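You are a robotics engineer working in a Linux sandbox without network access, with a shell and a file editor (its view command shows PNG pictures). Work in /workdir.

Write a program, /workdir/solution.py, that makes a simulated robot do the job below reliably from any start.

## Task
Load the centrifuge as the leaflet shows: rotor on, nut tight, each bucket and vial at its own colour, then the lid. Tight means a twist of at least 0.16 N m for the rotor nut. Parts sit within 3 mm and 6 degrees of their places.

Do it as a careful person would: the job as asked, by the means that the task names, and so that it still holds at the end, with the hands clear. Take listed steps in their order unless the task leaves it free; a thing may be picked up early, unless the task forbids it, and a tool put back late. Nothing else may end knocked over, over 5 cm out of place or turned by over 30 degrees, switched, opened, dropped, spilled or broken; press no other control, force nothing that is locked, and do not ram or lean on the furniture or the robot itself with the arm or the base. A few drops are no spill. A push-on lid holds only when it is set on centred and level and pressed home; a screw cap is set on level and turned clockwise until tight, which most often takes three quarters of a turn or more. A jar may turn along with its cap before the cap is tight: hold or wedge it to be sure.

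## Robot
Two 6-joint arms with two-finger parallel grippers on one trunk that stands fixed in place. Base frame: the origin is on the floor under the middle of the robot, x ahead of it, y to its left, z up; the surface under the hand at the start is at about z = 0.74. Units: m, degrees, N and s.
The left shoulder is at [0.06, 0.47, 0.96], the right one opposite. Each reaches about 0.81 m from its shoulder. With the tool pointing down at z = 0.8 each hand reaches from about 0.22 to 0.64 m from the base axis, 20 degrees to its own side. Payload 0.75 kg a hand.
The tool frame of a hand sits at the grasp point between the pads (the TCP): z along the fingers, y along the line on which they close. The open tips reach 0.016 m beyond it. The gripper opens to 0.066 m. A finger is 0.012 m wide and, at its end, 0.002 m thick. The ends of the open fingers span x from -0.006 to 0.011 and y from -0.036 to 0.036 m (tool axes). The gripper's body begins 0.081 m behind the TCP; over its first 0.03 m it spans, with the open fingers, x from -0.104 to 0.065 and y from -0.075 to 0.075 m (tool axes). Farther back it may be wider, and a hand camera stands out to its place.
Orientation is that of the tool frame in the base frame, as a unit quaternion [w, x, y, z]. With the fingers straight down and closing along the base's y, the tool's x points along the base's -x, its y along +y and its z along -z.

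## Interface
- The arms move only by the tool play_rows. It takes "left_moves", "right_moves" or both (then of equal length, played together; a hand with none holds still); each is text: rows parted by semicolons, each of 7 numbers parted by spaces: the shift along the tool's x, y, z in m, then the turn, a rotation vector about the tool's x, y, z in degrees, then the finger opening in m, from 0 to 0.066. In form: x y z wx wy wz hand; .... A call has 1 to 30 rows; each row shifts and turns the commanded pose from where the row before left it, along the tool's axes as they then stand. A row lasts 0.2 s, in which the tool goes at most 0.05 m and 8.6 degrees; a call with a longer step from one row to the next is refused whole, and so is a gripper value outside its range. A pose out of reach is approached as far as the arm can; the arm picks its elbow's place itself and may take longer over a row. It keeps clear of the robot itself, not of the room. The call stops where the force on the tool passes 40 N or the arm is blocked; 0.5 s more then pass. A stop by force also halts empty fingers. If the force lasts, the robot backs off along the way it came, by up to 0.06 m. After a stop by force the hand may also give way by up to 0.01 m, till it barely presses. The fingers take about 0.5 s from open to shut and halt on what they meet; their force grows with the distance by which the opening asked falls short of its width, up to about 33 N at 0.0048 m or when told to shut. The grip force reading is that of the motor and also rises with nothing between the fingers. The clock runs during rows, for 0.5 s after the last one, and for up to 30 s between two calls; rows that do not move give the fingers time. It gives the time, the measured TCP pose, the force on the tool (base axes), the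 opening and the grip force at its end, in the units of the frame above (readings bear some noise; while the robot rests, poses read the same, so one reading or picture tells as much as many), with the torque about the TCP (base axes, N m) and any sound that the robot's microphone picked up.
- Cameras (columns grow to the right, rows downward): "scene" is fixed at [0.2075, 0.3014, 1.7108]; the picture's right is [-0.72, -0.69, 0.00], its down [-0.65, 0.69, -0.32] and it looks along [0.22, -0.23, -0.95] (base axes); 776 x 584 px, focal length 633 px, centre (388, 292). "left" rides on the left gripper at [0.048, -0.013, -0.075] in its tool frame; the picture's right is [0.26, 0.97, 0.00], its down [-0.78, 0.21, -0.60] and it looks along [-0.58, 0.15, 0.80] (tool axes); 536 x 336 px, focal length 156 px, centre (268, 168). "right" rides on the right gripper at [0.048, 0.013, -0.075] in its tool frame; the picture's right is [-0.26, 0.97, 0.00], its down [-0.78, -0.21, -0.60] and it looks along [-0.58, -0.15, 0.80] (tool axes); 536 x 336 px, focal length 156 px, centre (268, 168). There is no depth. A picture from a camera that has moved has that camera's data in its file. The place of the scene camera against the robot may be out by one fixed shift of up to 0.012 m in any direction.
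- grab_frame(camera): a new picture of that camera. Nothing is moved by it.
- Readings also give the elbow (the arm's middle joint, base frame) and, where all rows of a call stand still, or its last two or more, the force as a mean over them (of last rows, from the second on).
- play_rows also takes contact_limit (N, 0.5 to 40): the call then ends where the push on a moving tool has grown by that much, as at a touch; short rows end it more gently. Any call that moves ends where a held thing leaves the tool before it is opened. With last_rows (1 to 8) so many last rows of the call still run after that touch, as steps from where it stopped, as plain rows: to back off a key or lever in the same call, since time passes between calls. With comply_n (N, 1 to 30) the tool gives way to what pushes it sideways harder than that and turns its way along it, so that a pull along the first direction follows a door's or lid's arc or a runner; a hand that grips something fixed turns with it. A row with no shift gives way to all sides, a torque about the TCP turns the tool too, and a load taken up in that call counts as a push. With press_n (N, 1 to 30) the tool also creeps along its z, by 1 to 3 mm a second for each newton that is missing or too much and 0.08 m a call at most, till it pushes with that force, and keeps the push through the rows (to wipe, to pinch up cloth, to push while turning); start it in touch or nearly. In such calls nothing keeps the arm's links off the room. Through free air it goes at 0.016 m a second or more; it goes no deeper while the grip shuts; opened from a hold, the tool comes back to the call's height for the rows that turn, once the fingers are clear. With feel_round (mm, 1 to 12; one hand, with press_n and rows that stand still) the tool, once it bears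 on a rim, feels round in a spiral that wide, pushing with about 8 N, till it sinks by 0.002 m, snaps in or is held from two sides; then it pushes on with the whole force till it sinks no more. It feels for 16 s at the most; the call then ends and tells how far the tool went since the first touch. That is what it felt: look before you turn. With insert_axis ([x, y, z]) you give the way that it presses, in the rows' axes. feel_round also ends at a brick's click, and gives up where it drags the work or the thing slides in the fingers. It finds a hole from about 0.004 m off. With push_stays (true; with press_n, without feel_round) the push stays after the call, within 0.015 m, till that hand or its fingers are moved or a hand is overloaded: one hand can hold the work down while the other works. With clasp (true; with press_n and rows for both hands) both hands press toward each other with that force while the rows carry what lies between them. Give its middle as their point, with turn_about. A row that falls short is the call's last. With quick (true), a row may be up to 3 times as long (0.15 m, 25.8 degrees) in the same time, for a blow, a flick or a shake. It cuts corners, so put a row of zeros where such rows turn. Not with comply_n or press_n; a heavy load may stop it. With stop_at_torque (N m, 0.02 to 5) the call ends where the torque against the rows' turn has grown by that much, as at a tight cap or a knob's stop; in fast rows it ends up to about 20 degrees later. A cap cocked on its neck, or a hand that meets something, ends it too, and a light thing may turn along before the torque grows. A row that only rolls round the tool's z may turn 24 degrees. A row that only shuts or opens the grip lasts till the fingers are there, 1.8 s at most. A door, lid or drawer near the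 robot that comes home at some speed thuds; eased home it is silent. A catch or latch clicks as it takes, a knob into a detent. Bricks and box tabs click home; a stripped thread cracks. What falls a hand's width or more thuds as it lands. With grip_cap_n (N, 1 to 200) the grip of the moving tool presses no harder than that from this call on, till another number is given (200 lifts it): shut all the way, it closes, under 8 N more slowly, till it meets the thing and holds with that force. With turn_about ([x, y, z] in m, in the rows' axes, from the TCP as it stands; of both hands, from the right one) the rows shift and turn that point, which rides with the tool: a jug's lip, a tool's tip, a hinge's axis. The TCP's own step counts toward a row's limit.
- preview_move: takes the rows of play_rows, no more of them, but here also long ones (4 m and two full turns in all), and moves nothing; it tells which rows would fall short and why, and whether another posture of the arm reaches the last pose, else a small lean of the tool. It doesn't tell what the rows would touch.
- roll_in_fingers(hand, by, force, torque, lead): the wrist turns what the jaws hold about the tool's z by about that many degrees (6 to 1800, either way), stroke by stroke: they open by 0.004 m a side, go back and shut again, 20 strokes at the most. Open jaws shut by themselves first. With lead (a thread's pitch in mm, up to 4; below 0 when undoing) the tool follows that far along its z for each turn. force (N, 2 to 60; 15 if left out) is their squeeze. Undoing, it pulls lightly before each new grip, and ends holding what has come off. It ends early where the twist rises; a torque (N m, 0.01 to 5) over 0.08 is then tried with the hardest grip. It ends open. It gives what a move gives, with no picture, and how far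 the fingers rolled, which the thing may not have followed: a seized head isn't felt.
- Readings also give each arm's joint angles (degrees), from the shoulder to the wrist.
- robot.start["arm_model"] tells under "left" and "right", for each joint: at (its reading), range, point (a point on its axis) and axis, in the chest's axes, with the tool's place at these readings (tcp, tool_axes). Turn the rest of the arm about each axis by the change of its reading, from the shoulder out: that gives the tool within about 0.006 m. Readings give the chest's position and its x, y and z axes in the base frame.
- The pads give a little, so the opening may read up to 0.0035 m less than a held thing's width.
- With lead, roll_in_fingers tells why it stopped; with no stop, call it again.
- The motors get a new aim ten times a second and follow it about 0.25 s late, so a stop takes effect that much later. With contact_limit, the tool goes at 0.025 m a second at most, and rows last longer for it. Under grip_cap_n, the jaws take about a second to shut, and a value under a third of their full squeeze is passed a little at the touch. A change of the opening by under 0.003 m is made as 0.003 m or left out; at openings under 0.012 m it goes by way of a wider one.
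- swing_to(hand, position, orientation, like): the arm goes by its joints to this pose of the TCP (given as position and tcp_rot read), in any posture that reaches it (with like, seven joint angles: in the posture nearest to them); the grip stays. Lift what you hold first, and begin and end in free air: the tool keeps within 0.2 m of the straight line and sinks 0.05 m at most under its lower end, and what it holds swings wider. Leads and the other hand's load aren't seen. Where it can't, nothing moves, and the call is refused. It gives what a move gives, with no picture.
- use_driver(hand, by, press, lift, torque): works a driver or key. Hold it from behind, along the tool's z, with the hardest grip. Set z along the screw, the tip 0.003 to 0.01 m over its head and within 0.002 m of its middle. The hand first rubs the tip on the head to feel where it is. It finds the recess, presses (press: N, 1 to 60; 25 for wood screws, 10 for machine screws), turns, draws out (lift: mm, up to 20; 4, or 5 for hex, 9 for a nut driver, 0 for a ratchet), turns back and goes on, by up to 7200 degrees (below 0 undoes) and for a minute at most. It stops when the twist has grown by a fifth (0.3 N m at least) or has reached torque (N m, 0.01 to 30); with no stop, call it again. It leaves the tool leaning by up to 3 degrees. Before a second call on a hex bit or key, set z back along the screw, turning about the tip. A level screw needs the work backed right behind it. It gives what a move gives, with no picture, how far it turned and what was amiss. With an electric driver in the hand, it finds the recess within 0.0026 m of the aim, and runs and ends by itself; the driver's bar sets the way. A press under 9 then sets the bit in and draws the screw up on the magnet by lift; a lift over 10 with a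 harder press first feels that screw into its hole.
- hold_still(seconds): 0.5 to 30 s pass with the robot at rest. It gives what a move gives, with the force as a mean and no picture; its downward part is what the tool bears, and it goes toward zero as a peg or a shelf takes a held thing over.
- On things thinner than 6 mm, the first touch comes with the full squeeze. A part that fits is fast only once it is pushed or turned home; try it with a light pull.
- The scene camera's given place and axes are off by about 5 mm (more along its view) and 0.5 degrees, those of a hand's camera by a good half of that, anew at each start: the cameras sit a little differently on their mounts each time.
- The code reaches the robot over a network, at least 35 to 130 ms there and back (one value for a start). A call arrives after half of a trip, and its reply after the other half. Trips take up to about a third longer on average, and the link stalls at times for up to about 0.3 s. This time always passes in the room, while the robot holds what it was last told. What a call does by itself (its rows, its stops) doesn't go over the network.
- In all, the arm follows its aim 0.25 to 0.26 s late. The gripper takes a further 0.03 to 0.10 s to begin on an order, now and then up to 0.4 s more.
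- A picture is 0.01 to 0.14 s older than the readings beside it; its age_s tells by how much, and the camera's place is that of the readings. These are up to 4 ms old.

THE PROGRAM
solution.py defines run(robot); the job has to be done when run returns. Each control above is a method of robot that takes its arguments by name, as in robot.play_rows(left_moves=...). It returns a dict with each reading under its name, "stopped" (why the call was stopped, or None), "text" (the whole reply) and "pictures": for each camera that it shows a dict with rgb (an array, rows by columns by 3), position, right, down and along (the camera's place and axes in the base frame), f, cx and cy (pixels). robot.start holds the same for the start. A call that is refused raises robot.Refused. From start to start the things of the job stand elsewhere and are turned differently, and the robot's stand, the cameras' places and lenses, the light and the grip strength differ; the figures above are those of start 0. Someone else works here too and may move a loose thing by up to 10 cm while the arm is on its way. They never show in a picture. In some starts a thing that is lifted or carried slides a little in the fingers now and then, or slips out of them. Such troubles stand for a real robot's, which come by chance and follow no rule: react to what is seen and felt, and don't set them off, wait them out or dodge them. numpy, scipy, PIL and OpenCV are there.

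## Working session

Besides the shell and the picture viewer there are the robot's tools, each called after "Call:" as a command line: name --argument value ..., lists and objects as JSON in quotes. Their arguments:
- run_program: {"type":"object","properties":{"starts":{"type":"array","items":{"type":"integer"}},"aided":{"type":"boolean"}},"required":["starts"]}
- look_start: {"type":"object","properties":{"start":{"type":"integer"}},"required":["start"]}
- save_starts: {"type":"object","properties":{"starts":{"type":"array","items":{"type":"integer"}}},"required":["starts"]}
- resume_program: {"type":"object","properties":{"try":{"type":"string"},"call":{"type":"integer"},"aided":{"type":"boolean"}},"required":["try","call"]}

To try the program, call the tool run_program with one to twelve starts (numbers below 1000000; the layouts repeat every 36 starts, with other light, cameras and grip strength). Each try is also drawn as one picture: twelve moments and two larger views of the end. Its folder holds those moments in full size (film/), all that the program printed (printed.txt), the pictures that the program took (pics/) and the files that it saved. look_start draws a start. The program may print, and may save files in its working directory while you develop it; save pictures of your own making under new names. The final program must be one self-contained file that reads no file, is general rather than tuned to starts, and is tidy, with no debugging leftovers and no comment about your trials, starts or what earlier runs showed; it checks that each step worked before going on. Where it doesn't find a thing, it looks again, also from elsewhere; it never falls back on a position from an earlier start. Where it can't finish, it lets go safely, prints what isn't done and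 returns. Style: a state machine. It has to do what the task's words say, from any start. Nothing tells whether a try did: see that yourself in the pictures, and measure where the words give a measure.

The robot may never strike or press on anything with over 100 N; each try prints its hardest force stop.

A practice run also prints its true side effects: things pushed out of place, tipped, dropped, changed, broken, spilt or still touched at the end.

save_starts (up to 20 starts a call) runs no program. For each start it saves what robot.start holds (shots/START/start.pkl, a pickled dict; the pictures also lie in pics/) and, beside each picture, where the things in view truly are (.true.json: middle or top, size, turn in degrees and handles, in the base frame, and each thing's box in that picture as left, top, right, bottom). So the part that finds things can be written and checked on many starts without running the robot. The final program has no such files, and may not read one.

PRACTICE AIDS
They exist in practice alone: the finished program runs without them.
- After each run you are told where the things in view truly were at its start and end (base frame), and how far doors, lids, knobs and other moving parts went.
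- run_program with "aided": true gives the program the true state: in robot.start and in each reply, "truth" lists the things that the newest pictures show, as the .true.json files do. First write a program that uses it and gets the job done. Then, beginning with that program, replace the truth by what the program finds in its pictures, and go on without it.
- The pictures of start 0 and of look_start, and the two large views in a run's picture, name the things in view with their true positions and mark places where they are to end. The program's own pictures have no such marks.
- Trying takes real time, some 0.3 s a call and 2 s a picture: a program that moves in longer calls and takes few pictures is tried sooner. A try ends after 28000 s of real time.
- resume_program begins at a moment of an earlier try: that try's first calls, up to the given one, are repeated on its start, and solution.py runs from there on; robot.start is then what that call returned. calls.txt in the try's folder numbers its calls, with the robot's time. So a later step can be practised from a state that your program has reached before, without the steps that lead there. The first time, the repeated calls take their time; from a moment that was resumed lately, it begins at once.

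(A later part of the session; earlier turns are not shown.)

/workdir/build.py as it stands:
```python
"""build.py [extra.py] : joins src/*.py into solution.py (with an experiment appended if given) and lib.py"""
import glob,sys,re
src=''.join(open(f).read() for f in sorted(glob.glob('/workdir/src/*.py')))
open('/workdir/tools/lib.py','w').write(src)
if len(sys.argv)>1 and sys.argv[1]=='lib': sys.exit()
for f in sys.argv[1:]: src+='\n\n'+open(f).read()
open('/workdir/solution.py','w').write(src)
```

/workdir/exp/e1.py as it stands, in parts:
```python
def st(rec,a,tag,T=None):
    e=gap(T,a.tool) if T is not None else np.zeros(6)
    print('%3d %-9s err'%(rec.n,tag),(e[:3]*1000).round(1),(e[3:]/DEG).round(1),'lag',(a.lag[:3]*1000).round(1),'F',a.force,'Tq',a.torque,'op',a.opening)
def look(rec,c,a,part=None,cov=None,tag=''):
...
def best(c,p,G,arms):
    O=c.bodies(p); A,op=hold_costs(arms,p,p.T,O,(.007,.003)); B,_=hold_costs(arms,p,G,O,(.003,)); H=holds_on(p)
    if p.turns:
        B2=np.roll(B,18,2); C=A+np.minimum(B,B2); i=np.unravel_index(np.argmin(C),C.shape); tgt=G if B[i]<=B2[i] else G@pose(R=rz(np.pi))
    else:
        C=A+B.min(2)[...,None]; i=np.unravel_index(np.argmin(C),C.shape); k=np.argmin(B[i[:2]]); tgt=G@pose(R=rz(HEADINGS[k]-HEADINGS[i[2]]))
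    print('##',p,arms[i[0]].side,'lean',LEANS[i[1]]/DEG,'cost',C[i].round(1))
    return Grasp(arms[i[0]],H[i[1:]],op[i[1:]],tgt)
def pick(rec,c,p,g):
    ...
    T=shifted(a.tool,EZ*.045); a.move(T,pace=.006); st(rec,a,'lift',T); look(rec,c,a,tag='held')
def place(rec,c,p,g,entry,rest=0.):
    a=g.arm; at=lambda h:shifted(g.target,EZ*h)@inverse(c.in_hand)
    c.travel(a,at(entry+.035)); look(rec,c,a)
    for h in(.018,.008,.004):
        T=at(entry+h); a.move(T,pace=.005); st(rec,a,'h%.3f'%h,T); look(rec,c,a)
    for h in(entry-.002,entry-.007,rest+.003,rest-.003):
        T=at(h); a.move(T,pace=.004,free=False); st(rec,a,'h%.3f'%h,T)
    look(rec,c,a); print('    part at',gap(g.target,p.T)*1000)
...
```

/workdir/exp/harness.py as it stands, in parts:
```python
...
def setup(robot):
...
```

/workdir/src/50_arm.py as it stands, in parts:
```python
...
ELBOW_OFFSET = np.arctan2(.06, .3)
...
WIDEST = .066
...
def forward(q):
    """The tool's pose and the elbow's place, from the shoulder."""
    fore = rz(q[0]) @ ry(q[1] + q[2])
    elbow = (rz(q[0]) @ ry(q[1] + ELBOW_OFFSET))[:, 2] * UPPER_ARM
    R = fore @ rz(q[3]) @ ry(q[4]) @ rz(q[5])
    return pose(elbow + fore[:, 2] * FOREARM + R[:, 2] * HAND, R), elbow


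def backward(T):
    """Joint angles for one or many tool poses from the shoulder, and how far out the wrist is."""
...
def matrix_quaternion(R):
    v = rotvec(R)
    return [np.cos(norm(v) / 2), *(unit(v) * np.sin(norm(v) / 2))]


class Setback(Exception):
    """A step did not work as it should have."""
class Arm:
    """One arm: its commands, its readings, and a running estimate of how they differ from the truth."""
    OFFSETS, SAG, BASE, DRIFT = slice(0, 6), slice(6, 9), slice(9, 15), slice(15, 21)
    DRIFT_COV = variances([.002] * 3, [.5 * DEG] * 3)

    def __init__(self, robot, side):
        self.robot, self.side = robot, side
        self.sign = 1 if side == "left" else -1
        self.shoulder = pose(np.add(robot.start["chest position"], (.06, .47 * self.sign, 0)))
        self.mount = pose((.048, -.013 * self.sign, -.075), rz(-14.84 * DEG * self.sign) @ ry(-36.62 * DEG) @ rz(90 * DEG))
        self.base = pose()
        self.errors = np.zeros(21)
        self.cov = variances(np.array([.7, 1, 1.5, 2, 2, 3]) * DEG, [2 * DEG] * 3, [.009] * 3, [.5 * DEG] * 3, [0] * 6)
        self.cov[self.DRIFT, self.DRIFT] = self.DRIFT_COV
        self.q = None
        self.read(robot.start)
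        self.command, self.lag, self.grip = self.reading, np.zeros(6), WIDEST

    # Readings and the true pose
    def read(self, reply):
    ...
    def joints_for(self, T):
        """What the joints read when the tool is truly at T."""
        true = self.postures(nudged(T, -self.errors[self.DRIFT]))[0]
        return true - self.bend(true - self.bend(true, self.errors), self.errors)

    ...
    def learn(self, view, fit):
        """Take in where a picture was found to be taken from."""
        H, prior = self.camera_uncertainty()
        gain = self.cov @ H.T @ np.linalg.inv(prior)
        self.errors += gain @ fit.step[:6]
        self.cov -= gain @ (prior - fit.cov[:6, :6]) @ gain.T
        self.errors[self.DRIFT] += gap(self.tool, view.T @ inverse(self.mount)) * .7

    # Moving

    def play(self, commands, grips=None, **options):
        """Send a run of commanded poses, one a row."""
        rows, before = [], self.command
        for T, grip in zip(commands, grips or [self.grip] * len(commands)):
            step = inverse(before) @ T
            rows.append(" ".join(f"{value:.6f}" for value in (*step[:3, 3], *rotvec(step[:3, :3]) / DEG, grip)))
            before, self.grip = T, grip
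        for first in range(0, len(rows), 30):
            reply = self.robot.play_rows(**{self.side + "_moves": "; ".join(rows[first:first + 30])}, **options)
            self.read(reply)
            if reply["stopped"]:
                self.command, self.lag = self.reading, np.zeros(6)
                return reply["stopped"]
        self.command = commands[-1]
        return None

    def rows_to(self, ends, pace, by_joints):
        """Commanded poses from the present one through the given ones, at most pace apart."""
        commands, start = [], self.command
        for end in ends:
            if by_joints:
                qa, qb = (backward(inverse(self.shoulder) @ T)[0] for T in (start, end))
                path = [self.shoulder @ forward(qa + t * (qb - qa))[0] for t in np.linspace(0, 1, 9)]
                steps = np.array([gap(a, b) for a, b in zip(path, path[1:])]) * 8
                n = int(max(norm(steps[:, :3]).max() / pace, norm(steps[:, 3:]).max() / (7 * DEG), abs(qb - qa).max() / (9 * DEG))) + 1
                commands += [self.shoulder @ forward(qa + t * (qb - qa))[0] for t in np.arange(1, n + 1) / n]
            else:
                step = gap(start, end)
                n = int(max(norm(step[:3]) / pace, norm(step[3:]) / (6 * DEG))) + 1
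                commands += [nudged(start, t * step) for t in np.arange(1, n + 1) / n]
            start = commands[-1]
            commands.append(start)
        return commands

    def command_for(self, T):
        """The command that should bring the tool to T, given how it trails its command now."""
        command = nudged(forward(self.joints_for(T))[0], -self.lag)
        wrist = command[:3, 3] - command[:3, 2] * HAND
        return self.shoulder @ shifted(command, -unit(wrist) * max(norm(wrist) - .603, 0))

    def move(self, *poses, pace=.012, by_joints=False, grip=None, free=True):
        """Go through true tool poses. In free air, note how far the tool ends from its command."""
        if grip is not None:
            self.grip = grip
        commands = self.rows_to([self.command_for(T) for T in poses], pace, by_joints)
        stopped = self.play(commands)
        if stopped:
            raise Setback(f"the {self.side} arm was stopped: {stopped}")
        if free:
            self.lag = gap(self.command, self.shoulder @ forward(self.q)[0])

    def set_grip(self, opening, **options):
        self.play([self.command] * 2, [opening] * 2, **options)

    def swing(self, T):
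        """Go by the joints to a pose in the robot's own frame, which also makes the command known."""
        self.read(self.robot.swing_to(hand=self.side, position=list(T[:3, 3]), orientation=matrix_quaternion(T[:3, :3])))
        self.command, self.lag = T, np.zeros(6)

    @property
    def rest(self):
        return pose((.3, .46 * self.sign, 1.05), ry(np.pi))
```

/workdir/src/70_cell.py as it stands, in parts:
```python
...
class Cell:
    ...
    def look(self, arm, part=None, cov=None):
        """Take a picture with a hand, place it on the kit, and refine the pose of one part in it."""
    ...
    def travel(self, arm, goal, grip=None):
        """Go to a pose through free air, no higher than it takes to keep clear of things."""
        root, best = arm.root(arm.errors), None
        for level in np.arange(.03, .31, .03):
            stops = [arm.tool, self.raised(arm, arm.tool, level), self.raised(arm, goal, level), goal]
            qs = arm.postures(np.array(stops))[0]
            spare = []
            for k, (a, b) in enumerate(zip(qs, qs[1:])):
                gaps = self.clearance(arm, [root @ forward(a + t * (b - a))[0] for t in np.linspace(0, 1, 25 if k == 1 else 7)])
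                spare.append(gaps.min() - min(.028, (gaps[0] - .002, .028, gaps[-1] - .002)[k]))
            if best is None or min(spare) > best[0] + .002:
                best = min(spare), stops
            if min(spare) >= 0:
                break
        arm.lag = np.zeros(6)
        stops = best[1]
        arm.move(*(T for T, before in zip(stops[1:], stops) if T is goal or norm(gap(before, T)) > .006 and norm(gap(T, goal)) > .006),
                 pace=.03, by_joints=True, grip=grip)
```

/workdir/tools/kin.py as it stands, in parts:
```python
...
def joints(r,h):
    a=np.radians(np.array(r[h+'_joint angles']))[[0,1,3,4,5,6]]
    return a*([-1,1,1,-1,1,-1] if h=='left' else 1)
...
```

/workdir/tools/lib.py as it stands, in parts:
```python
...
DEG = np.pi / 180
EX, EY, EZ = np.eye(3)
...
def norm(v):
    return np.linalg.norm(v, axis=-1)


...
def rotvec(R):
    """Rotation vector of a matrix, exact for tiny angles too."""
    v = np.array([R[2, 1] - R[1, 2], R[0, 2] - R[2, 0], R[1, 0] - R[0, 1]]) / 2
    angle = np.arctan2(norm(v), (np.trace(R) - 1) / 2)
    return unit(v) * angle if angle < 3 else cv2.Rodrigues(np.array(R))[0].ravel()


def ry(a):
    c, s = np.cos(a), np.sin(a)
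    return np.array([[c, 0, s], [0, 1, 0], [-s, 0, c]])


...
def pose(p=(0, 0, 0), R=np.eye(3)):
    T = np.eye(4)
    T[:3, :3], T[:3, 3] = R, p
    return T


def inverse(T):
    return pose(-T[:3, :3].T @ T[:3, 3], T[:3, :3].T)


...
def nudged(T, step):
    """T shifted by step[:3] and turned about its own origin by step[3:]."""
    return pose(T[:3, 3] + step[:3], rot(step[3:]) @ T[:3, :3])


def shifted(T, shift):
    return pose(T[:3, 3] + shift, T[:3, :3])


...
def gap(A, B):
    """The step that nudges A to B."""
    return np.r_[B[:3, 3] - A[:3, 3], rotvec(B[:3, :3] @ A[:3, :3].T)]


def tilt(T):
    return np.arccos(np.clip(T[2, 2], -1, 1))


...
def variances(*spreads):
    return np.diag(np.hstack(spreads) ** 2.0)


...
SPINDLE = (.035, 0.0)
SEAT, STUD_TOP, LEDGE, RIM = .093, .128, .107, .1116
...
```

```bash
cd /workdir && cat runs/008_start31/printed.txt | cut -c1-100
```

```text
stretch 0.5690997424552028
arrive   [-0.3   0.86  0.05  0.19  1.07 -0.19] [ -4.    0.9 -12.3] [-8.6 13.5 -2.6]
still    [-0.3   0.89 -0.    0.19  1.05 -0.19] [ -3.9   0.7 -12.3] [-7.7 13.  -1.7]
still    [-0.3   0.91 -0.05  0.2   1.09 -0.19] [ -3.8   0.7 -12.2] [-7.  12.6 -1.7]
still    [-0.3   0.93 -0.07  0.2   1.06 -0.19] [ -3.7   0.6 -12.2] [-7.3 11.5 -2. ]
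tiny     [-0.29  0.94 -0.09  0.2   1.03 -0.19] [ -3.6   0.5 -12.2] [-6.4 11.1 -0.6]
tiny     [-0.29  0.96 -0.14  0.2   1.08 -0.19] [ -3.6   0.5 -12.1] [-7.2 10.4 -1.3]
tiny     [-0.29  0.98 -0.17  0.2   1.07 -0.19] [ -3.5   0.4 -12.1] [-5.1  9.  -1.6]
tiny     [-0.27  0.99 -0.16  0.2   0.97 -0.19] [ -3.2   0.3 -12.1] [-5.2  8.9 -0.9]
15       [-0.23  1.23 -0.16  0.19  0.85 -0.29] [ -2.8   0.4 -14.7] [ 3.8 -7.3  2.8]
0.012    [-0.23  1.22  0.41  0.19  0.52 -0.29] [ -3.2   1.2 -18. ] [ 5.  -8.5  2.7]
0.009    [-0.21  1.18  0.54  0.19  0.42 -0.29] [ -3.1   1.5 -18.2] [ 5.4 -9.2  1.8]
0.006    [-0.18  1.13  0.05  0.2   0.89 -0.19] [ -2.8   1.5 -15.1] [ 1.6 -3.5  1.5]
0.003    [-0.18  1.09 -0.31  0.2   0.98 -0.19] [ -2.3   0.8 -12.2] [ 2.6 -4.   3.6]
0.000    [-0.15  1.06 -0.29  0.21  1.   -0.19] [ -2.1   1.1 -12. ] [ 2.3 -6.5  3.2]
15       [-0.16  1.22 -0.07  0.11  0.85 -0.19] [ -2.4   1.  -15.2] [ 4.7 -7.6  3.2]
0.012    [-0.14  1.2  -0.28  0.08  1.04 -0.19] [ -2.3   1.  -13.8] [ 4.9 -6.5  2.6]
0.009    [-0.13  1.16 -0.25  0.09  1.04 -0.19] [ -2.2   1.2 -13.6] [ 4.9 -6.4  2.4]
0.006    [-0.14  1.18 -0.12  0.09  0.81 -0.19] [ -2.2   1.  -14.3] [ 4.7 -6.5  2.7]
0.003    [-0.12  1.1  -0.41  0.09  1.07 -0.19] [ -1.9   1.  -11.8] [-0.4  0.3  1.5]
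0.000    [-0.12  1.07 -0.77  0.09  1.31 -0.19] [-1.7  0.6 -9.4] [-2.1  3.4  2. ]
15       [-0.12  1.26 -0.56  0.09  1.05 -0.09] [ -1.6   0.4 -12.5] [ 4.  -4.7  3.1]
0.012    [-0.12  1.26 -0.86  0.09  1.24 -0.09] [ -1.4   0.1 -10.7] [ 2.5 -3.2  2. ]
0.009    [-0.13  1.22 -1.02  0.09  1.26 -0.09] [-1.3 -0.3 -9.2] [ 2.4 -2.5  3.3]
0.006    [-0.1   1.19 -0.69  0.09  1.23 -0.19] [ -1.5   0.7 -11.1] [ 0.6 -2.1  2.1]
0.003    [-0.11  1.15 -0.87  0.09  1.29 -0.19] [-1.4  0.3 -9.5] [ 1.3 -3.7  3.9]
0.000    [-0.11  1.18 -1.18  0.19  1.4  -0.19] [-0.8 -0.1 -7.8] [ 0.4 -2.2  3.8]
y1       [-0.22  1.16 -0.63  0.27  1.15 -0.33] [ -2.2   0.2 -11.1] [ 3.1 -5.6  2.9]
y2       [-0.28  1.15 -0.46  0.26  1.03 -0.36] [ -3.  -0. -12.] [ 3.1 -5.   3.6]
y3       [-0.4   1.19 -0.22  0.33  0.75 -0.49] [ -3.9  -0.7 -13.5] [ 2.6 -5.   2.8]
y4       [-0.36  1.15 -0.1   0.29  0.78 -0.53] [ -4.   -0.1 -14.1] [ 3.6 -5.5  2.5]
y3       [-0.25  1.16 -0.09  0.22  0.79 -0.39] [ -3.1   0.5 -14.3] [ 2.7 -5.5  1.8]
y2       [-0.15  1.18 -0.09  0.14  0.79 -0.26] [ -2.3   1.1 -14.5] [-4.9  7.1 -0.8]
y1       [-0.04  1.2  -0.09  0.06  0.78 -0.13] [ -1.3   1.6 -14.6] [ 2.4 -3.6  2.2]
y0       [ 0.06  1.22 -0.11 -0.01  0.76  0.01] [ -0.5   2.1 -14.8] [ 1.1 -2.6  1.6]
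y-1      [ 0.06  1.22 -0.08  0.11  0.78 -0.16] [ -0.4   2.3 -14.9] [0.6 1.2 0.3]
y-2      [-0.    1.2  -0.06  0.14  0.81 -0.22] [ -0.9   2.2 -15. ] [-1.5  2.1  0.4]
y-1      [-0.11  1.21 -0.07  0.21  0.79 -0.36] [ -1.8   1.5 -15. ] [-3.2  5.  -0.5]
y0       [-0.21  1.21 -0.07  0.29  0.8  -0.39] [ -2.6   1.  -14.9] [-4.   5.7 -1.5]
slow     [-0.07  1.25 -0.21  0.    0.55  0.01] [ -1.2   0.5 -13.9] [ 5.2 -7.1  2.7]
slow     [-0.07  1.18 -0.36 -0.02  0.82  0.01] [ -1.4   0.7 -12.6] [ 2.5 -4.4  2.8]
slow     [-0.03  1.26 -0.79 -0.11  0.86  0.11] [ -0.6  -0.3 -10.5] [ 2.6 -3.1  2.8]
slow     [-0.02  1.27 -0.19 -0.11  0.59  0.11] [ -1.1   0.8 -14.4] [ 4.2 -6.6  2.6]
fast     [-0.02  1.22  0.16 -0.11  0.52  0.11] [ -1.6   1.6 -16.2] [ 5.2 -8.7  1.9]
fast     [-0.02  1.25  0.04 -0.11  0.5   0.11] [ -1.4   1.2 -15.6] [ 5.2 -7.3  2.8]
fast     [-0.01  1.22  0.44 -0.11  0.3   0.01] [ -1.7   1.9 -17.7] [ 5.2 -8.6  2.3]
fast     [-0.01  1.19 -0.28 -0.11  0.6   0.01] [ -0.9   0.6 -12.9] [ 3.2 -4.7  3.3]
climit   [ 0.    0.12 -0.26 -0.02  0.27  0.06] [0. 0. 0.] [-6.4 10.8 -4. ]
climit   [ 0.01  0.22 -0.48 -0.05  0.5   0.09] [0. 0. 0.] [  8.1 -11.5   1.4]
climit   [ 0.01  0.16 -0.36 -0.03  0.39  0.09] [0. 0. 0.] [  7.7 -12.1   2. ]
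stretch 0.5260378866791369
arrive   [-0.01  0.02  0.47 -0.01 -1.11  0.41] [ 0.9 -1.7 -1.9] [  7.3 -12.5  -1. ]
still    [-0.   -0.03  0.55 -0.   -1.15  0.41] [ 0.9 -1.5 -1.9] [  8.  -12.7  -0.1]
still    [ 0.   -0.06  0.58 -0.   -1.12  0.41] [ 0.8 -1.3 -1.8] [  6.6 -12.6  -0.2]
still    [ 0.01 -0.08  0.58 -0.   -1.1   0.41] [ 0.8 -1.2 -1.6] [  5.5 -11.4   0.1]
tiny     [ 0.03 -0.08  0.53  0.01 -1.05  0.41] [ 1.  -1.1 -1.4] [  6.  -10.5   0.3]
tiny     [ 0.02 -0.13  0.6   0.   -1.1   0.41] [ 0.9 -1.  -1.3] [  5.7 -10.3  -0.5]
tiny     [ 0.03 -0.15  0.61  0.01 -1.08  0.41] [ 0.9 -0.9 -1.1] [  5.1 -10.2   0.5]
tiny     [ 0.03 -0.17  0.62  0.01 -1.07  0.41] [ 0.9 -0.8 -1. ] [ 6.  -9.1  0.4]
15       [ 0.06 -0.55  1.1  -0.02 -1.16  0.41] [ 0.1  0.8 -0.3] [ 6.7 -9.7  1.8]
0.012    [ 0.05 -0.67  1.25 -0.02 -1.12  0.41] [-0.4  1.4 -0.1] [  5.9 -10.1   1.8]
0.009    [ 0.08 -0.74  1.17 -0.01 -1.23  0.41] [0.2 1.  1.3] [ 5.3 -8.3  1.7]
0.006    [ 0.1  -0.87  0.98 -0.   -1.06  0.41] [0.5 1.  3.5] [ 4.3 -8.4  1.9]
0.003    [ 0.1  -0.96  0.79 -0.   -0.92  0.41] [0.6 0.7 5.5] [ 3.5 -6.3  2.4]
0.000    [ 0.08 -1.06  0.99 -0.01 -1.    0.41] [0.2 1.1 5.3] [ 5.  -5.9  2. ]
15       [ 0.08 -0.67  1.18 -0.01 -1.16  0.51] [0.1 1.2 0.4] [  6.8 -10.2   2.3]
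0.012    [ 0.1  -0.78  1.26 -0.   -1.2   0.51] [0.1 1.5 1. ] [ 3.6 -7.1  1. ]
0.009    [ 0.09 -0.89  1.03 -0.01 -1.06  0.41] [0.3 1.1 3.4] [ 4.5 -6.7  2.3]
0.006    [ 0.1  -1.    0.69 -0.   -0.85  0.41] [0.7 0.6 6.4] [ 4.5 -5.7  2.2]
0.003    [ 0.11 -1.06  0.89 -0.   -0.93  0.41] [0.5 1.1 5.8] [ 3.2 -7.3  3. ]
0.000    [ 0.11 -1.16  0.97  0.   -1.12  0.51] [0.7 0.9 6.5] [ 2.5 -5.7  2.4]
15       [ 0.11 -0.74  1.06 -0.1  -1.29  0.41] [0.6 0.5 2. ] [ 3.5 -7.4  1.8]
0.012    [ 0.13 -0.83  1.22 -0.1  -1.37  0.41] [0.5 0.9 2. ] [ 4.1 -6.1  2.6]
0.009    [ 0.13 -0.95  1.22 -0.1  -1.39  0.41] [0.5 0.9 3.1] [ 2.3 -4.1  2.6]
0.006    [ 0.14 -1.07  1.12 -0.09 -1.23  0.41] [0.6 1.1 4.8] [ 3.6 -6.1  2.6]
0.003    [ 0.13 -1.12  0.9  -0.09 -1.13  0.41] [0.8 0.6 6.5] [ 2.  -2.3  1.4]
0.000    [ 0.12 -1.23  0.53  0.1  -0.57  0.41] [1.  1.1 9.3] [1.4 0.4 2.8]
y1       [ 0.01 -1.21  0.85  0.15 -0.76  0.28] [-0.1  1.2  7.3] [ 1.7 -4.1  2.8]
y2       [ 0.01 -1.19  0.85  0.2  -0.77  0.24] [0.  1.2 7.1] [-2.8  2.2  0.4]
y3       [-0.1  -1.17  0.84  0.25 -0.78  0.11] [-0.7  0.7  7. ] [-3.   2.6  0.9]
y4       [-0.1  -1.21  0.84  0.27 -0.77  0.18] [-0.6  0.8  7.4] [-1.3  1.5  2. ]
y3       [ 0.02 -1.19  0.84  0.22 -0.77  0.31] [0.2 1.3 7.2] [ 0.7 -1.1  1.2]
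y2       [ 0.14 -1.18  0.83  0.18 -0.74  0.44] [1.  1.9 7.1] [ 0.9 -1.2  0.9]
y1       [ 0.26 -1.16  0.84  0.13 -0.75  0.58] [1.9 2.5 6.9] [ 0.6 -0.6  1.4]
y0       [ 0.39 -1.14  0.85  0.09 -0.75  0.61] [2.8 3.1 6.6] [-2.   3.  -0.2]
y-1      [ 0.34 -1.14  0.75  0.06 -0.75  0.44] [2.6 2.5 7.3] [-5.5  9.5 -1.6]
y-2      [ 0.36 -1.15  0.68  0.11 -0.72  0.57] [3.  2.5 7.8] [-5.4  9.1 -3.1]
y-1      [ 0.24 -1.13  0.64  0.16 -0.66  0.44] [2.1 2.  7.8] [-5.7  8.3 -1.8]
y0       [ 0.13 -1.13  0.63  0.21 -0.66  0.31] [1.3 1.4 7.8] [-3.3  5.4  0.3]
slow     [ 0.14 -1.14  0.71  0.21 -0.67  0.31] [1.2 1.7 7.4] [ 2.9 -3.8  2.8]
slow     [ 0.1  -1.18  0.23  0.2  -0.54  0.31] [ 1.7  0.2 10.8] [ 1.  -1.5  3.2]
slow     [ 0.11 -1.16  0.55  0.2  -0.64  0.31] [1.3 1.1 8.6] [ 2.1 -3.3  4. ]
slow     [ 0.12 -1.21  0.49  0.2  -0.52  0.31] [1.3 1.3 9.3] [-0.9 -0.3  2.5]
fast     [ 0.13 -1.18  0.48  0.2  -0.55  0.31] [1.4 1.2 9.1] [ 1.1 -1.   2.8]
fast     [ 0.11 -1.17  0.17  0.2  -0.42  0.31] [ 1.7  0.4 10.9] [ 1.  -2.   2.5]
fast     [ 0.13 -1.19  1.14  0.21 -1.17  0.31] [1.1 1.8 5.7] [ 2.3 -3.8  3.7]
fast     [ 0.12 -1.18  0.76  0.2  -0.66  0.31] [0.9 1.8 7.5] [ 2.3 -4.2  2.7]
climit   [ 0.02  0.15 -0.29 -0.06  0.35  0.04] [0. 0. 0.] [-3.4  4.2 -2.4]
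climit   [ 0.13 -0.69 -0.73 -0.09  0.66 -0.09] [ 1.2 -0.1 10.6] [ 0.  -0.5  3.5]
climit   [-0.04  0.   -0.01  0.12  0.01 -0.01] [0. 0. 0.] [ 0.3 -0.3 -0.7]
```

```bash
cd /workdir && python - <<'E'
p='src/50_arm.py'; s=open(p).read()
s=s[:s.index("    # Moving")]+'''    # Moving

    def slack(self, q):
        """Half the width of the band in which friction holds each joint, whatever its command."""
        reach = norm(forward(q)[0][:2, 3])
        return np.array([.16, .25 + 1.1 * reach, .45, .25, .35, .25]) * DEG

    def play(self, aims, grip=None, **options):
        """Command a run of joint aims, one a row or more if they lie far apart."""
        self.grip = self.grip if grip is None else grip
        rows = []
        for aim in aims:
            target = forward(aim)[0]
            step = gap(self.command, target)
            start, n = self.command, int(max(norm(step[:3]) / .045, norm(step[3:]) / (8 * DEG))) + 1
            for k in range(1, n + 1):
                before, self.command = self.command, nudged(start, step * k / n)
                row = inverse(before) @ self.command
                rows.append(" ".join(f"{x:.6f}" for x in (*row[:3, 3], *rotvec(row[:3, :3]) / DEG, self.grip)))
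        for first in range(0, len(rows), 30):
            reply = self.robot.play_rows(**{self.side + "_moves": "; ".join(rows[first:first + 30])}, **options)
            self.read(reply)
            if reply["stopped"]:
                self.start_afresh()
                raise Setback(f"the {self.side} arm was stopped: {reply['stopped']}")

    def start_afresh(self):
        """After a stop or a swing the command is the measured pose."""
        self.command, self.trail, self.lead = inverse(self.shoulder) @ self.reading, np.zeros(6), np.zeros(6)

    def follow(self, path, grip=None, free=True):
        """Bring the joint readings along a path, leading each joint by its slack in the way it has to go."""
        start = before = self.q
        aims = []
        for q in path:
            self.lead = np.clip(self.lead + (q - before) / self.FINE, -1, 1)
            aims.append(q - self.trail + self.lead * self.slack(q))
            aims[-1][2] = max(aims[-1][2], ELBOW_OFFSET + 9 * DEG)
            before = q
        self.play(aims, grip)
        if free:
            self.trail = self.q - aims[-1] + self.lead * self.slack(self.q)

    def move(self, *poses, pace=.01, grip=None, free=True):
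        """Go straight through true tool poses; free says that the tool ends touching nothing."""
        path, start = [], self.tool
        for end in poses:
            step = gap(start, end)
            n = int(max(norm(step[:3]) / pace, norm(step[3:]) / (5 * DEG))) + 1
            path += [self.joints_for(nudged(start, step * k / n)) for k in (*range(1, n + 1), n)]
            start = end
        self.follow(path, grip, free)

    def sweep(self, *poses, grip=None):
        """Go through true tool poses by the joints."""
        path, start = [], self.q
        for end in map(self.joints_for, poses):
            n = int(max(norm(gap(forward(start)[0], forward(end)[0])[:3]) / .03, abs(end - start).max() / (7 * DEG))) + 1
            path += [start + (end - start) * k / n for k in (*range(1, n + 1), n)]
            start = end
        self.follow(path, grip)

    def set_grip(self, opening, **options):
        self.play([backward(self.command)[0]] * 2, opening, **options)

    def swing(self, T):
        """Go to a pose in the robot's own frame by the robot's own way."""
        self.read(self.robot.swing_to(hand=self.side, position=list(T[:3, 3]), orientation=matrix_quaternion(T[:3, :3])))
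        self.start_afresh()

    @property
    def rest(self):
        return pose((.3, .46 * self.sign, 1.05), ry(np.pi))
'''
s=s.replace("""        self.command, self.lag, self.grip = self.reading, np.zeros(6), WIDEST
""","""        self.start_afresh()
        self.grip = WIDEST
""").replace("""    DRIFT_COV = variances([.002] * 3, [.5 * DEG] * 3)
""","""    DRIFT_COV = variances([.002] * 3, [.5 * DEG] * 3)
    FINE = np.array([.03, .1, .12, .1, .08, .15]) * DEG
""")
open(p,'w').write(s)
p='src/70_cell.py'; s=open(p).read()
s=s[:s.index("        arm.lag = np.zeros(6)")]+'''        stops = best[1]
        vias = [T for T, before in zip(stops[1:3], stops) if min(norm(gap(before, T)), norm(gap(T, goal))) > .006]
        arm.sweep(*vias, goal, grip=grip)
'''
open(p,'w').write(s)
s=open('exp/e1.py').read()
s=s.replace("""'lag',(a.lag[:3]*1000).round(1),'F',a.force,""","""'tr',(a.trail/DEG).round(1),'F',a.force,""").replace(",'Tq',a.torque","")
s=s.replace("    print('##'","    assert np.isfinite(C[i])\n    print('##'")
s=s[:s.index("def place(")]
open('exp/e1.py','w').write(s)
E
cat > exp/e3.py <<'E'
def place(rec,c,p,g,entry,rest=0.,off=(0,0,0),tries=4,deep=.008):
    a=g.arm; at=lambda h:shifted(g.target,EZ*h+off)@inverse(c.in_hand)
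    c.travel(a,at(entry+.035)); st(rec,a,'hover',at(entry+.035)); look(rec,c,a)
    for t in range(tries):
        for h in(.018,.011,.005):
            T=at(entry+h); a.move(T,pace=.005); st(rec,a,'h%.3f'%h,T)
            if h!=.011: look(rec,c,a)
        T=at(entry-deep); a.move(T,pace=.004,free=False); st(rec,a,'in',T); look(rec,c,a); e=gap(g.target,p.T); print('    part at',e[:3]*1000,tilt(p.T)/DEG)
        if e[2]<entry-deep/2: break
        a.move(at(entry+.025))
    else: return False
    T=at(rest); a.move(T,pace=.004,free=False); st(rec,a,'down',T); look(rec,c,a); print('    part at',gap(g.target,p.T)*1000); return True
def release(rec,c,p,g):
    a=g.arm; a.set_grip(p.width+.008); c.held=None; p.placed=True; p.T=g.target
    T=shifted(a.tool,EZ*.04); a.move(T); st(rec,a,'up',T); look(rec,c,a,p,variances([.002]*3,[.02,.02,.03 if p.turns else 0])); print('    ends at',gap(g.target,p.T)*1000)
def run(robot):
    rec,c=setup(robot); get=lambda k,col=None:[p for p in c.parts if p.kind==k and p.colour==col and not p.placed][0]
    p=get('rotor'); g=best(c,p,pose((*SPINDLE,SEAT)),c.arms); pick(rec,c,p,g); assert place(rec,c,p,g,.019); release(rec,c,p,g)
    p=get('rotor nut'); g=best(c,p,pose((*SPINDLE,SEAT+.024)),c.arms); pick(rec,c,p,g); place(rec,c,p,g,.011,.0,tries=1)
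    print(rec.n)
    for k in range(2):
        r=rec.roll_in_fingers(hand=g.arm.side,by=360,lead=1.5,torque=.25); print(r['text'][:1200] if k==0 else r['text'][-500:]); rec.grab_frame(camera=g.arm.side)
E
python build.py exp/harness.py exp/e1.py exp/e3.py
```

```text
(no output)
```

Call:
run_program --starts '[31]' --aided true

```text
start 31: the program ran to its end; ended at 186 s after 64 calls; force stops 0; side effects: cf rotor is still touched; picture: runs/009_start31/film.png
truly, at the start (base frame, m): white centrifuge middle [0.489, -0.151, 0.814], turned -89.0 degrees; rotor middle [0.575, -0.377, 0.762], turned 79.0 degrees; red bucket middle [0.471, -0.325, 0.773], turned -22.0 degrees; red vial middle [0.403, -0.004, 0.78], turned 91.0 degrees; red bucket middle [0.421, -0.444, 0.773], turned -15.0 degrees; red vial middle [0.334, -0.038, 0.78], turned -72.0 degrees; blue bucket middle [0.438, -0.377, 0.773], turned 91.0 degrees; blue vial middle [0.309, 0.078, 0.78], turned -36.0 degrees; blue bucket middle [0.327, -0.324, 0.773], turned 134.0 degrees; blue vial middle [0.403, 0.048, 0.78], turned 91.0 degrees; centrifuge lid middle [0.601, 0.081, 0.777], turned -19.0 degrees; rotor nut middle [0.354, 0.113, 0.758], turned -99.0 degrees; green kit board middle [0.466, -0.151, 0.758], turned -89.0 degrees; sample label middle [0.536, -0.535, 0.815], turned -90.0 degrees
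truly, at the end (base frame, m): white centrifuge middle [0.489, -0.151, 0.814], turned -90.0 degrees; rotor middle [0.502, -0.151, 0.854], turned 91.0 degrees; red bucket middle [0.471, -0.325, 0.773], turned -22.0 degrees; red vial middle [0.403, -0.004, 0.78], turned 91.0 degrees; red bucket middle [0.421, -0.444, 0.773], turned -15.0 degrees; red vial middle [0.334, -0.038, 0.78], turned -72.0 degrees; blue bucket middle [0.438, -0.377, 0.773], turned 91.0 degrees; blue vial middle [0.309, 0.078, 0.78], turned -36.0 degrees; blue bucket middle [0.327, -0.324, 0.773], turned 134.0 degrees; blue vial middle [0.403, 0.048, 0.78], turned 91.0 degrees; centrifuge lid middle [0.601, 0.081, 0.777], turned -19.0 degrees; rotor nut middle [0.501, -0.151, 0.88], turned 100.0 degrees; green kit board middle [0.466, -0.151, 0.758], turned -89.0 degrees; centrifuge leaflet middle [0.841, -0.258, 0.873], turned -95.0 degrees; sample label middle [0.536, -0.535, 0.815], turned -90.0 degrees; label feeder middle [0.571, -0.535, 0.777], turned -90.0 degrees
truly, parts that move: brown mailer left inner wall turns from 90 (shut) to 0 (open) degrees: 0 at the start, 0 to 0 on the way, 0 at the end; brown mailer left wall top turns from 90 (shut) to 0 (open) degrees: 0 at the start, 0 to 0 on the way, 0 at the end
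0.  -0.1  0. ]
 52 h0.018    err [-1.5  1.  -2.2] [ 0.4 -0.   0.2] tr [-0.1  0.3  1.1 -0.7 -0.5  0.1] F [1.2 1.  3.3] op 0.0243
 53  look 592/707 d[ 0.1 -0.  -0.2][ 0.  -0.1 -0. ] sd[0.1 0.1 0.1] held 20/46 [-0.   0.   0.1][-0.  -0.2  0. ]
 54 h0.011    err [-0.  -0.8 -1. ] [-0.3  0.1 -0.2] tr [-0.   0.4  1.  -1.2 -0.3  0.7] F [-8.9 -6.3  0. ] op 0.0243
 55 h0.005    err [ 0.   0.8 -0.1] [-0.1  0.   0.3] tr [ 0.   0.5  0.8 -1.1 -0.1  0.4] F [0.9 1.1 3.3] op 0.0243
 56  look 586/693 d[-0.1 -0.1  0.3][ 0.   0.  -0.1] sd[0.1 0.1 0.1] held 21/46 [-0.   0.2  0. ][-0.   0.4  0. ]
 57 in        err [0.8 0.3 2.1] [ 0.2 -0.1 -0.2] tr [ 0.   0.5  0.8 -1.1 -0.1  0.4] F [-0.3 -0.9  6.6] op 0.0243
 58  look 532/661 d[-0.1  0.2 -0. ][-0. -0.  0.] sd[0.1 0.1 0.1] held 20/46 [-0.2  0.   0.1][-0.  -0.3  0. ]
    part at [0.94 0.71 5.16] 0.5964683718066723
 59 down      err [1.  0.6 5. ] [ 0.5 -0.6 -0.2] tr [ 0.   0.5  0.8 -1.1 -0.1  0.4] F [-7.1 -4.5  9.5] op 0.0243
 60  look 534/661 d[-0.2 -0.1  0. ][-0.1 -0.   0. ] sd[0.1 0.1 0.1] held 21/47 [-0.1 -0.   0.1][-0.  -0.2  0. ]
    part at [  1.1    0.77   5.03  10.25 -13.4   -3.36]
60
time: 142.0
left_position: [0.2992, 0.4606, 1.0466]
left_tcp_rot: [-0.006, 0.0, 1.0, 0.002]
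left_ft_force: [-0.8, -0.5, -0.2]
left_mean force: [0.18, 0.02, 0.09]
left_ft_torque: [-0.03, 0.0, 0.01]
left_opening: 0.0659
left_finger_force: 0.1
left_joint angles: [2.5, -22.1, 0.0, 114.8, -0.2, 88.1, 2.5]
left_elbow: [0.0028, 0.472, 1.26]
right_position: [0.5078, -0.1486, 0.8761]
right_tcp_rot: [-0.094, 0.925, 0.3, 0.216]
right_ft_force: [-2.7, 0.2, 0.1]
right_mean force: [-2.47, -0.81, 0.15]
right_ft_torque: [-0.08, -0.19, -0.06]
right_opening: 0.0221
right_finger_force: 12.9
right_joint angles: [34.5, 28.5, 0.0, 89.7, 5.7, 34.9, 174.7]
right_elbow: [0.2209, -0.3591, 1.195]
chest position: [0.0003, -0.0001, 0.96]
chest axes: [[1.0, 0.0, -0.0001], [0.0, 1.0, -0.0001], [0.0001, 0.0001, 1.0]]
fingers rolled: 154.0
strokes: 5
stopped: the grip shut on nothing
t_tcp_rot: [0.108, 0.339, 0.915, 0.189]
right_ft_force: [2.4, 2.0, 4.0]
right_ft_torque: [-0.2, 0.17, 0.01]
right_opening: 0.0659
right_finger_force: 0.2
right_joint angles: [34.7, 29.3, 0.0, 87.1, 3.6, 38.7, 72.9]
right_elbow: [0.2231, -0.3569, 1.193]
chest position: [-0.0, -0.0002, 0.96]
chest axes: [[1.0, 0.0, 0.0002], [0.0, 1.0, 0.0], [-0.0002, 0.0, 1.0]]
stopped: the force on the tool changed by as much as was asked; the commanded pose is now the measured one
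fingers rolled: 13.0
strokes: 1
```

```bash
cd /workdir && head -60 runs/009_start31/printed.txt | cut -c1-170
```

```text
left mount True [-0.94 -5.42 -1.32 -0.89  0.07  2.17]
right mount True [ 0.04 -0.12  2.58 -0.24  0.44  0.96]
## rotor right lean 7.499999999999999 cost 0.0
  7  look 27/32 d[-8.5 -1.3  0.1][ 0.6 -0.8 -0.5] sd[1.  0.8 0.5] part 487/510 [3.3 0.1 0. ] 0.5
  8 above     err [ 0.8  0.5 -1.3] [-0.  -0.2  0. ] tr [-0.3  0.3  0.5 -0.4 -0.3 -0.4] F [-9.6 -2.   2.5] op 0.0461
  9  look 25/25 d[ 0.  -0.2 -0.2][-0.  -0.1 -0. ] sd[0.7 0.5 0.3] part 506/518 [ 0.1 -0.1  0. ] -0.0
 10 down      err [-0.5  1.2 -0.3] [ 0.1  0.  -0. ] tr [-0.2  0.3  0.6 -0.2 -0.4 -0.3] F [2.7 1.  4.3] op 0.0461
 11  look 22/23 d[0. 0. 0.][0. 0. 0.] sd[0.6 0.4 0.3] part 441/460 [ 0.1 -0.   0.1] -0.0
 12 down2     err [-1.3 -0.1 -1.3] [ 0.1  0.3 -0. ] tr [-0.3  0.4  0.8 -0.1 -0.4 -0.4] F [-8.4 -0.1  2.9] op 0.0461
 13 shut      err [-1.7 -0.4 -1.3] [-0.   0.5 -0.1] tr [-0.3  0.4  0.8 -0.1 -0.4 -0.4] F [-10.1  -0.6   2.2] op 0.031
 14  look 20/20 d[0. 0. 0.][0. 0. 0.] sd[0.9 0.4 0.3] part 388/408 [-0.2 -0.1  0. ] -0.1
    hold err [-1.89 -0.28 -1.07  2.01 -8.06  0.19]
 15 lift      err [-0.8 -2.  -2.4] [-0.5  0.9 -0.2] tr [-0.3  0.9  0.2 -0.5  0.7 -0.1] F [ 0.6  0.2 -8.1] op 0.031
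 16  look 7/7 d[0. 0. 0.][0. 0. 0.] sd[1.2 0.9 1. ] held 386/409 [-0.1  0.1 -0.2][ 0.  -0.6  0.2]
 17 hover     err [-2.6  5.3 -2.2] [ 0.1 -0.5  0.3] tr [ 0.4  0.8  0.8 -0.7 -0.4  0.3] F [2.1 1.7 1.4] op 0.031
 18  look 192/240 d[-0.2  1.9  1.1][ 0.4 -0.3  0.2] sd[0.6 0.2 0.2] held 360/408 [ 0.   0.1 -0. ][-0.1  0.  -0.1]
 19 h0.018    err [ 2.4 -3.7  0.4] [-0.3 -0.1 -0.2] tr [-0.   0.8  0.8 -1.  -0.2  0.2] F [0.4 0.5 0.8] op 0.031
 20  look 185/242 d[-0.2  0.1 -0.2][0.  0.  0.1] sd[0.4 0.2 0.2] held 362/408 [ 0.   0.1 -0.1][-0.1  0.1 -0. ]
 21 h0.011    err [ 0.5  0.2 -0.6] [-0.1  0.1 -0.1] tr [-0.   1.1  0.3 -1.   0.1  0.3] F [1.7 0.6 2.9] op 0.031
 22 h0.005    err [-1.3 -0.3 -4.7] [0.  0.1 0.1] tr [ 0.   1.1  1.3 -1.  -0.8  0.3] F [6.7 4.5 0. ] op 0.031
 23  look 171/244 d[0.5 0.3 0.4][ 0. -0. -0.] sd[0.4 0.2 0.2] held 372/408 [ 0. -0.  0.][0. 0. 0.]
 24 in        err [-0.6  0.3  5.2] [0.1 0.  0. ] tr [ 0.   1.1  1.3 -1.  -0.8  0.3] F [-0.6 -0.3  1.2] op 0.031
 25  look 163/241 d[-0.  -0.2 -0.3][-0.1  0.   0. ] sd[0.4 0.2 0.2] held 372/408 [-0.  0. -0.][-0. -0. -0.]
    part at [-0.62  0.11 15.83] 0.10271660468212039
 27 h0.018    err [2.2 1.5 2.2] [ 0.3 -0.3  0.1] tr [-0.   1.   0.3 -0.9  0.2  0.1] F [1.  0.9 1.8] op 0.031
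 28  look 184/244 d[-0.3  0.1  0.3][ 0.  0. -0.] sd[0.5 0.2 0.2] held 358/408 [-0.  0. -0.][-0.1 -0.1  0. ]
 29 h0.011    err [-0.9  1.5 -1.8] [-0.1 -0.1  0. ] tr [ 0.2  1.1  0.4 -1.1 -0.1  0.4] F [-2.5 -1.  -0.1] op 0.031
 30 h0.005    err [-1.6  0.1  0.5] [ 0.2  0.4 -0.1] tr [ 0.2  1.   0.5 -0.6  0.2  0.3] F [2.  2.4 1.7] op 0.031
 31  look 177/256 d[ 0.2  0.1 -0.1][ 0.1 -0.   0.1] sd[0.4 0.2 0.2] held 357/408 [-0.  0.  0.][ 0.1 -0.   0. ]
 32 in        err [-0.2 -0.7  1.3] [ 0.2 -0.3  0.2] tr [ 0.2  1.   0.5 -0.6  0.2  0.3] F [1.1 2.  2.2] op 0.031
 33  look 159/227 d[ 0.1  0.2 -0.1][-0.  0. -0.] sd[0.4 0.2 0.2] held 364/408 [-0. -0.  0.][ 0. -0.  0.]
    part at [ 0.13 -0.45 12.26] 0.353381528950123
 34 down      err [-0.1  0.1  1.1] [ 0.  -0.4  0.3] tr [ 0.2  1.   0.5 -0.6  0.2  0.3] F [0.6 1.1 2.8] op 0.031
 35  look 131/208 d[ 0.1 -0.2 -0.1][-0. -0.  0.] sd[0.4 0.2 0.2] held 381/409 [ 0. -0.  0.][ 0.1 -0.   0. ]
    part at [ 0.2  -0.14  1.03 -1.07 -7.74  4.76]
 37 up        err [ 0.1 -0.3  3.7] [ 0.1 -0.3  0.1] tr [ 0.2  0.6  0.5 -0.7  0.3  0.2] F [ 3.4  1.9 -4.9] op 0.04
 38  look 229/317 d[-0.3 -0.2  0.3][-0. -0.  0.] sd[0.4 0.2 0.2] part 515/516 [-0.2  0.1 -0.1] 0.2
    ends at [-0.16  0.12 -0.07  1.74 -5.87  4.09]
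## rotor nut right lean 29.999999999999996 cost 1.3
 40  look 131/152 d[ 1.5  1.3 -1.4][-0.4  0.  -0.1] sd[0.2 0.2 0.2] part 33/45 [-2.1 -1.  -0.1] 0.0
 41 above     err [ 0.3 -3.6 -3.9] [-0.3  0.2  0. ] tr [-0.   1.4  0.9 -1.2 -0.1  0.4] F [2.  4.6 1.9] op 0.04
 42  look 102/130 d[-0.3 -0.   0.1][0.  0.1 0. ] sd[0.1 0.2 0.2] part 0/0 [0. 0. 0.] 0.0
 43 down      err [ 1.8 -0.7  4.3] [ 0.6 -0.2 -0.2] tr [-0.2  0.6  1.7 -1.5 -0.7  0.8] F [ -5.5 -12.8   3.6] op 0.04
 44  look 62/91 d[-0.3  0.  -0.1][-0.   0.1 -0. ] sd[0.1 0.2 0.2] part 0/14 [0. 0. 0.] 0.0
 45 down2     err [-1.3  0.3  0.6] [-0.2  0.   0. ] tr [-0.1  0.6  1.6 -1.5 -0.4  0.8] F [ -4.8 -12.3   2.1] op 0.04
 46 shut      err [-1.6  0.4  0.5] [-0.4  0.2  0.3] tr [-0.1  0.6  1.6 -1.5 -0.4  0.8] F [ -6.3 -15.9   2.1] op 0.0243
 47  look 65/87 d[ 0.1 -0.1 -0.1][-0.1  0.1  0. ] sd[0.1 0.2 0.2] part 7/10 [-0.2  0.4  0. ] 0.0
    hold err [-1.01 -0.7   1.   -0.76 -8.99  5.94]
 48 lift      err [-1.9  1.  -1.5] [-0.1  0.4  0.3] tr [ 0.   0.9  1.2 -0.8 -0.1  0.2] F [ 1.   1.6 -7.4] op 0.0243
 49  look 126/134 d[0.3 0.1 0.5][-0.1 -0.1 -0. ] sd[0.2 0.3 0.2] held 19/46 [-0.   0.2  0.2][-0.1 -0.2  0.1]
 50 hover     err [ 3.6 -0.7  9.9] [ 0.5 -1.  -0.3] tr [-0.1  0.3  0.5 -1.3  0.3  0.7] F [11.2  7.4 -0.6] op 0.0243
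 51  look 576/693 d[-0.3 -0.6 -0.2][ 0.1 -0.2 -0.1] sd[0.2 0.2 0.2] held 20/46 [-0.2  0.1  0. ][-0.  -0.1  0. ]
 52 h0.018    err [-1.5  1.  -2.2] [ 0.4 -0.   0.2] tr [-0.1  0.3  1.1 -0.7 -0.5  0.1] F [1.2 1.  3.3] op 0.0243
 53  look 592/707 d[ 0.1 -0.  -0.2][ 0.  -0.1 -0. ] sd[0.1 0.1 0.1] held 20/46 [-0.   0.   0.1][-0.  -0.2  0. ]
 54 h0.011    err [-0.  -0.8 -1. ] [-0.3  0.1 -0.2] tr [-0.   0.4  1.  -1.2 -0.3  0.7] F [-8.9 -6.3  0. ] op 0.0243
 55 h0.005    err [ 0.   0.8 -0.1] [-0.1  0.   0.3] tr [ 0.   0.5  0.8 -1.1 -0.1  0.4] F [0.9 1.1 3.3] op 0.0243
 56  look 586/693 d[-0.1 -0.1  0.3][ 0.   0.  -0.1] sd[0.1 0.1 0.1] held 21/46 [-0.   0.2  0. ][-0.   0.4  0. ]
 57 in        err [0.8 0.3 2.1] [ 0.2 -0.1 -0.2] tr [ 0.   0.5  0.8 -1.1 -0.1  0.4] F [-0.3 -0.9  6.6] op 0.0243
 58  look 532/661 d[-0.1  0.2 -0. ][-0. -0.  0.] sd[0.1 0.1 0.1] held 20/46 [-0.2  0.   0.1][-0.  -0.3  0. ]
    part at [0.94 0.71 5.16] 0.5964683718066723
```

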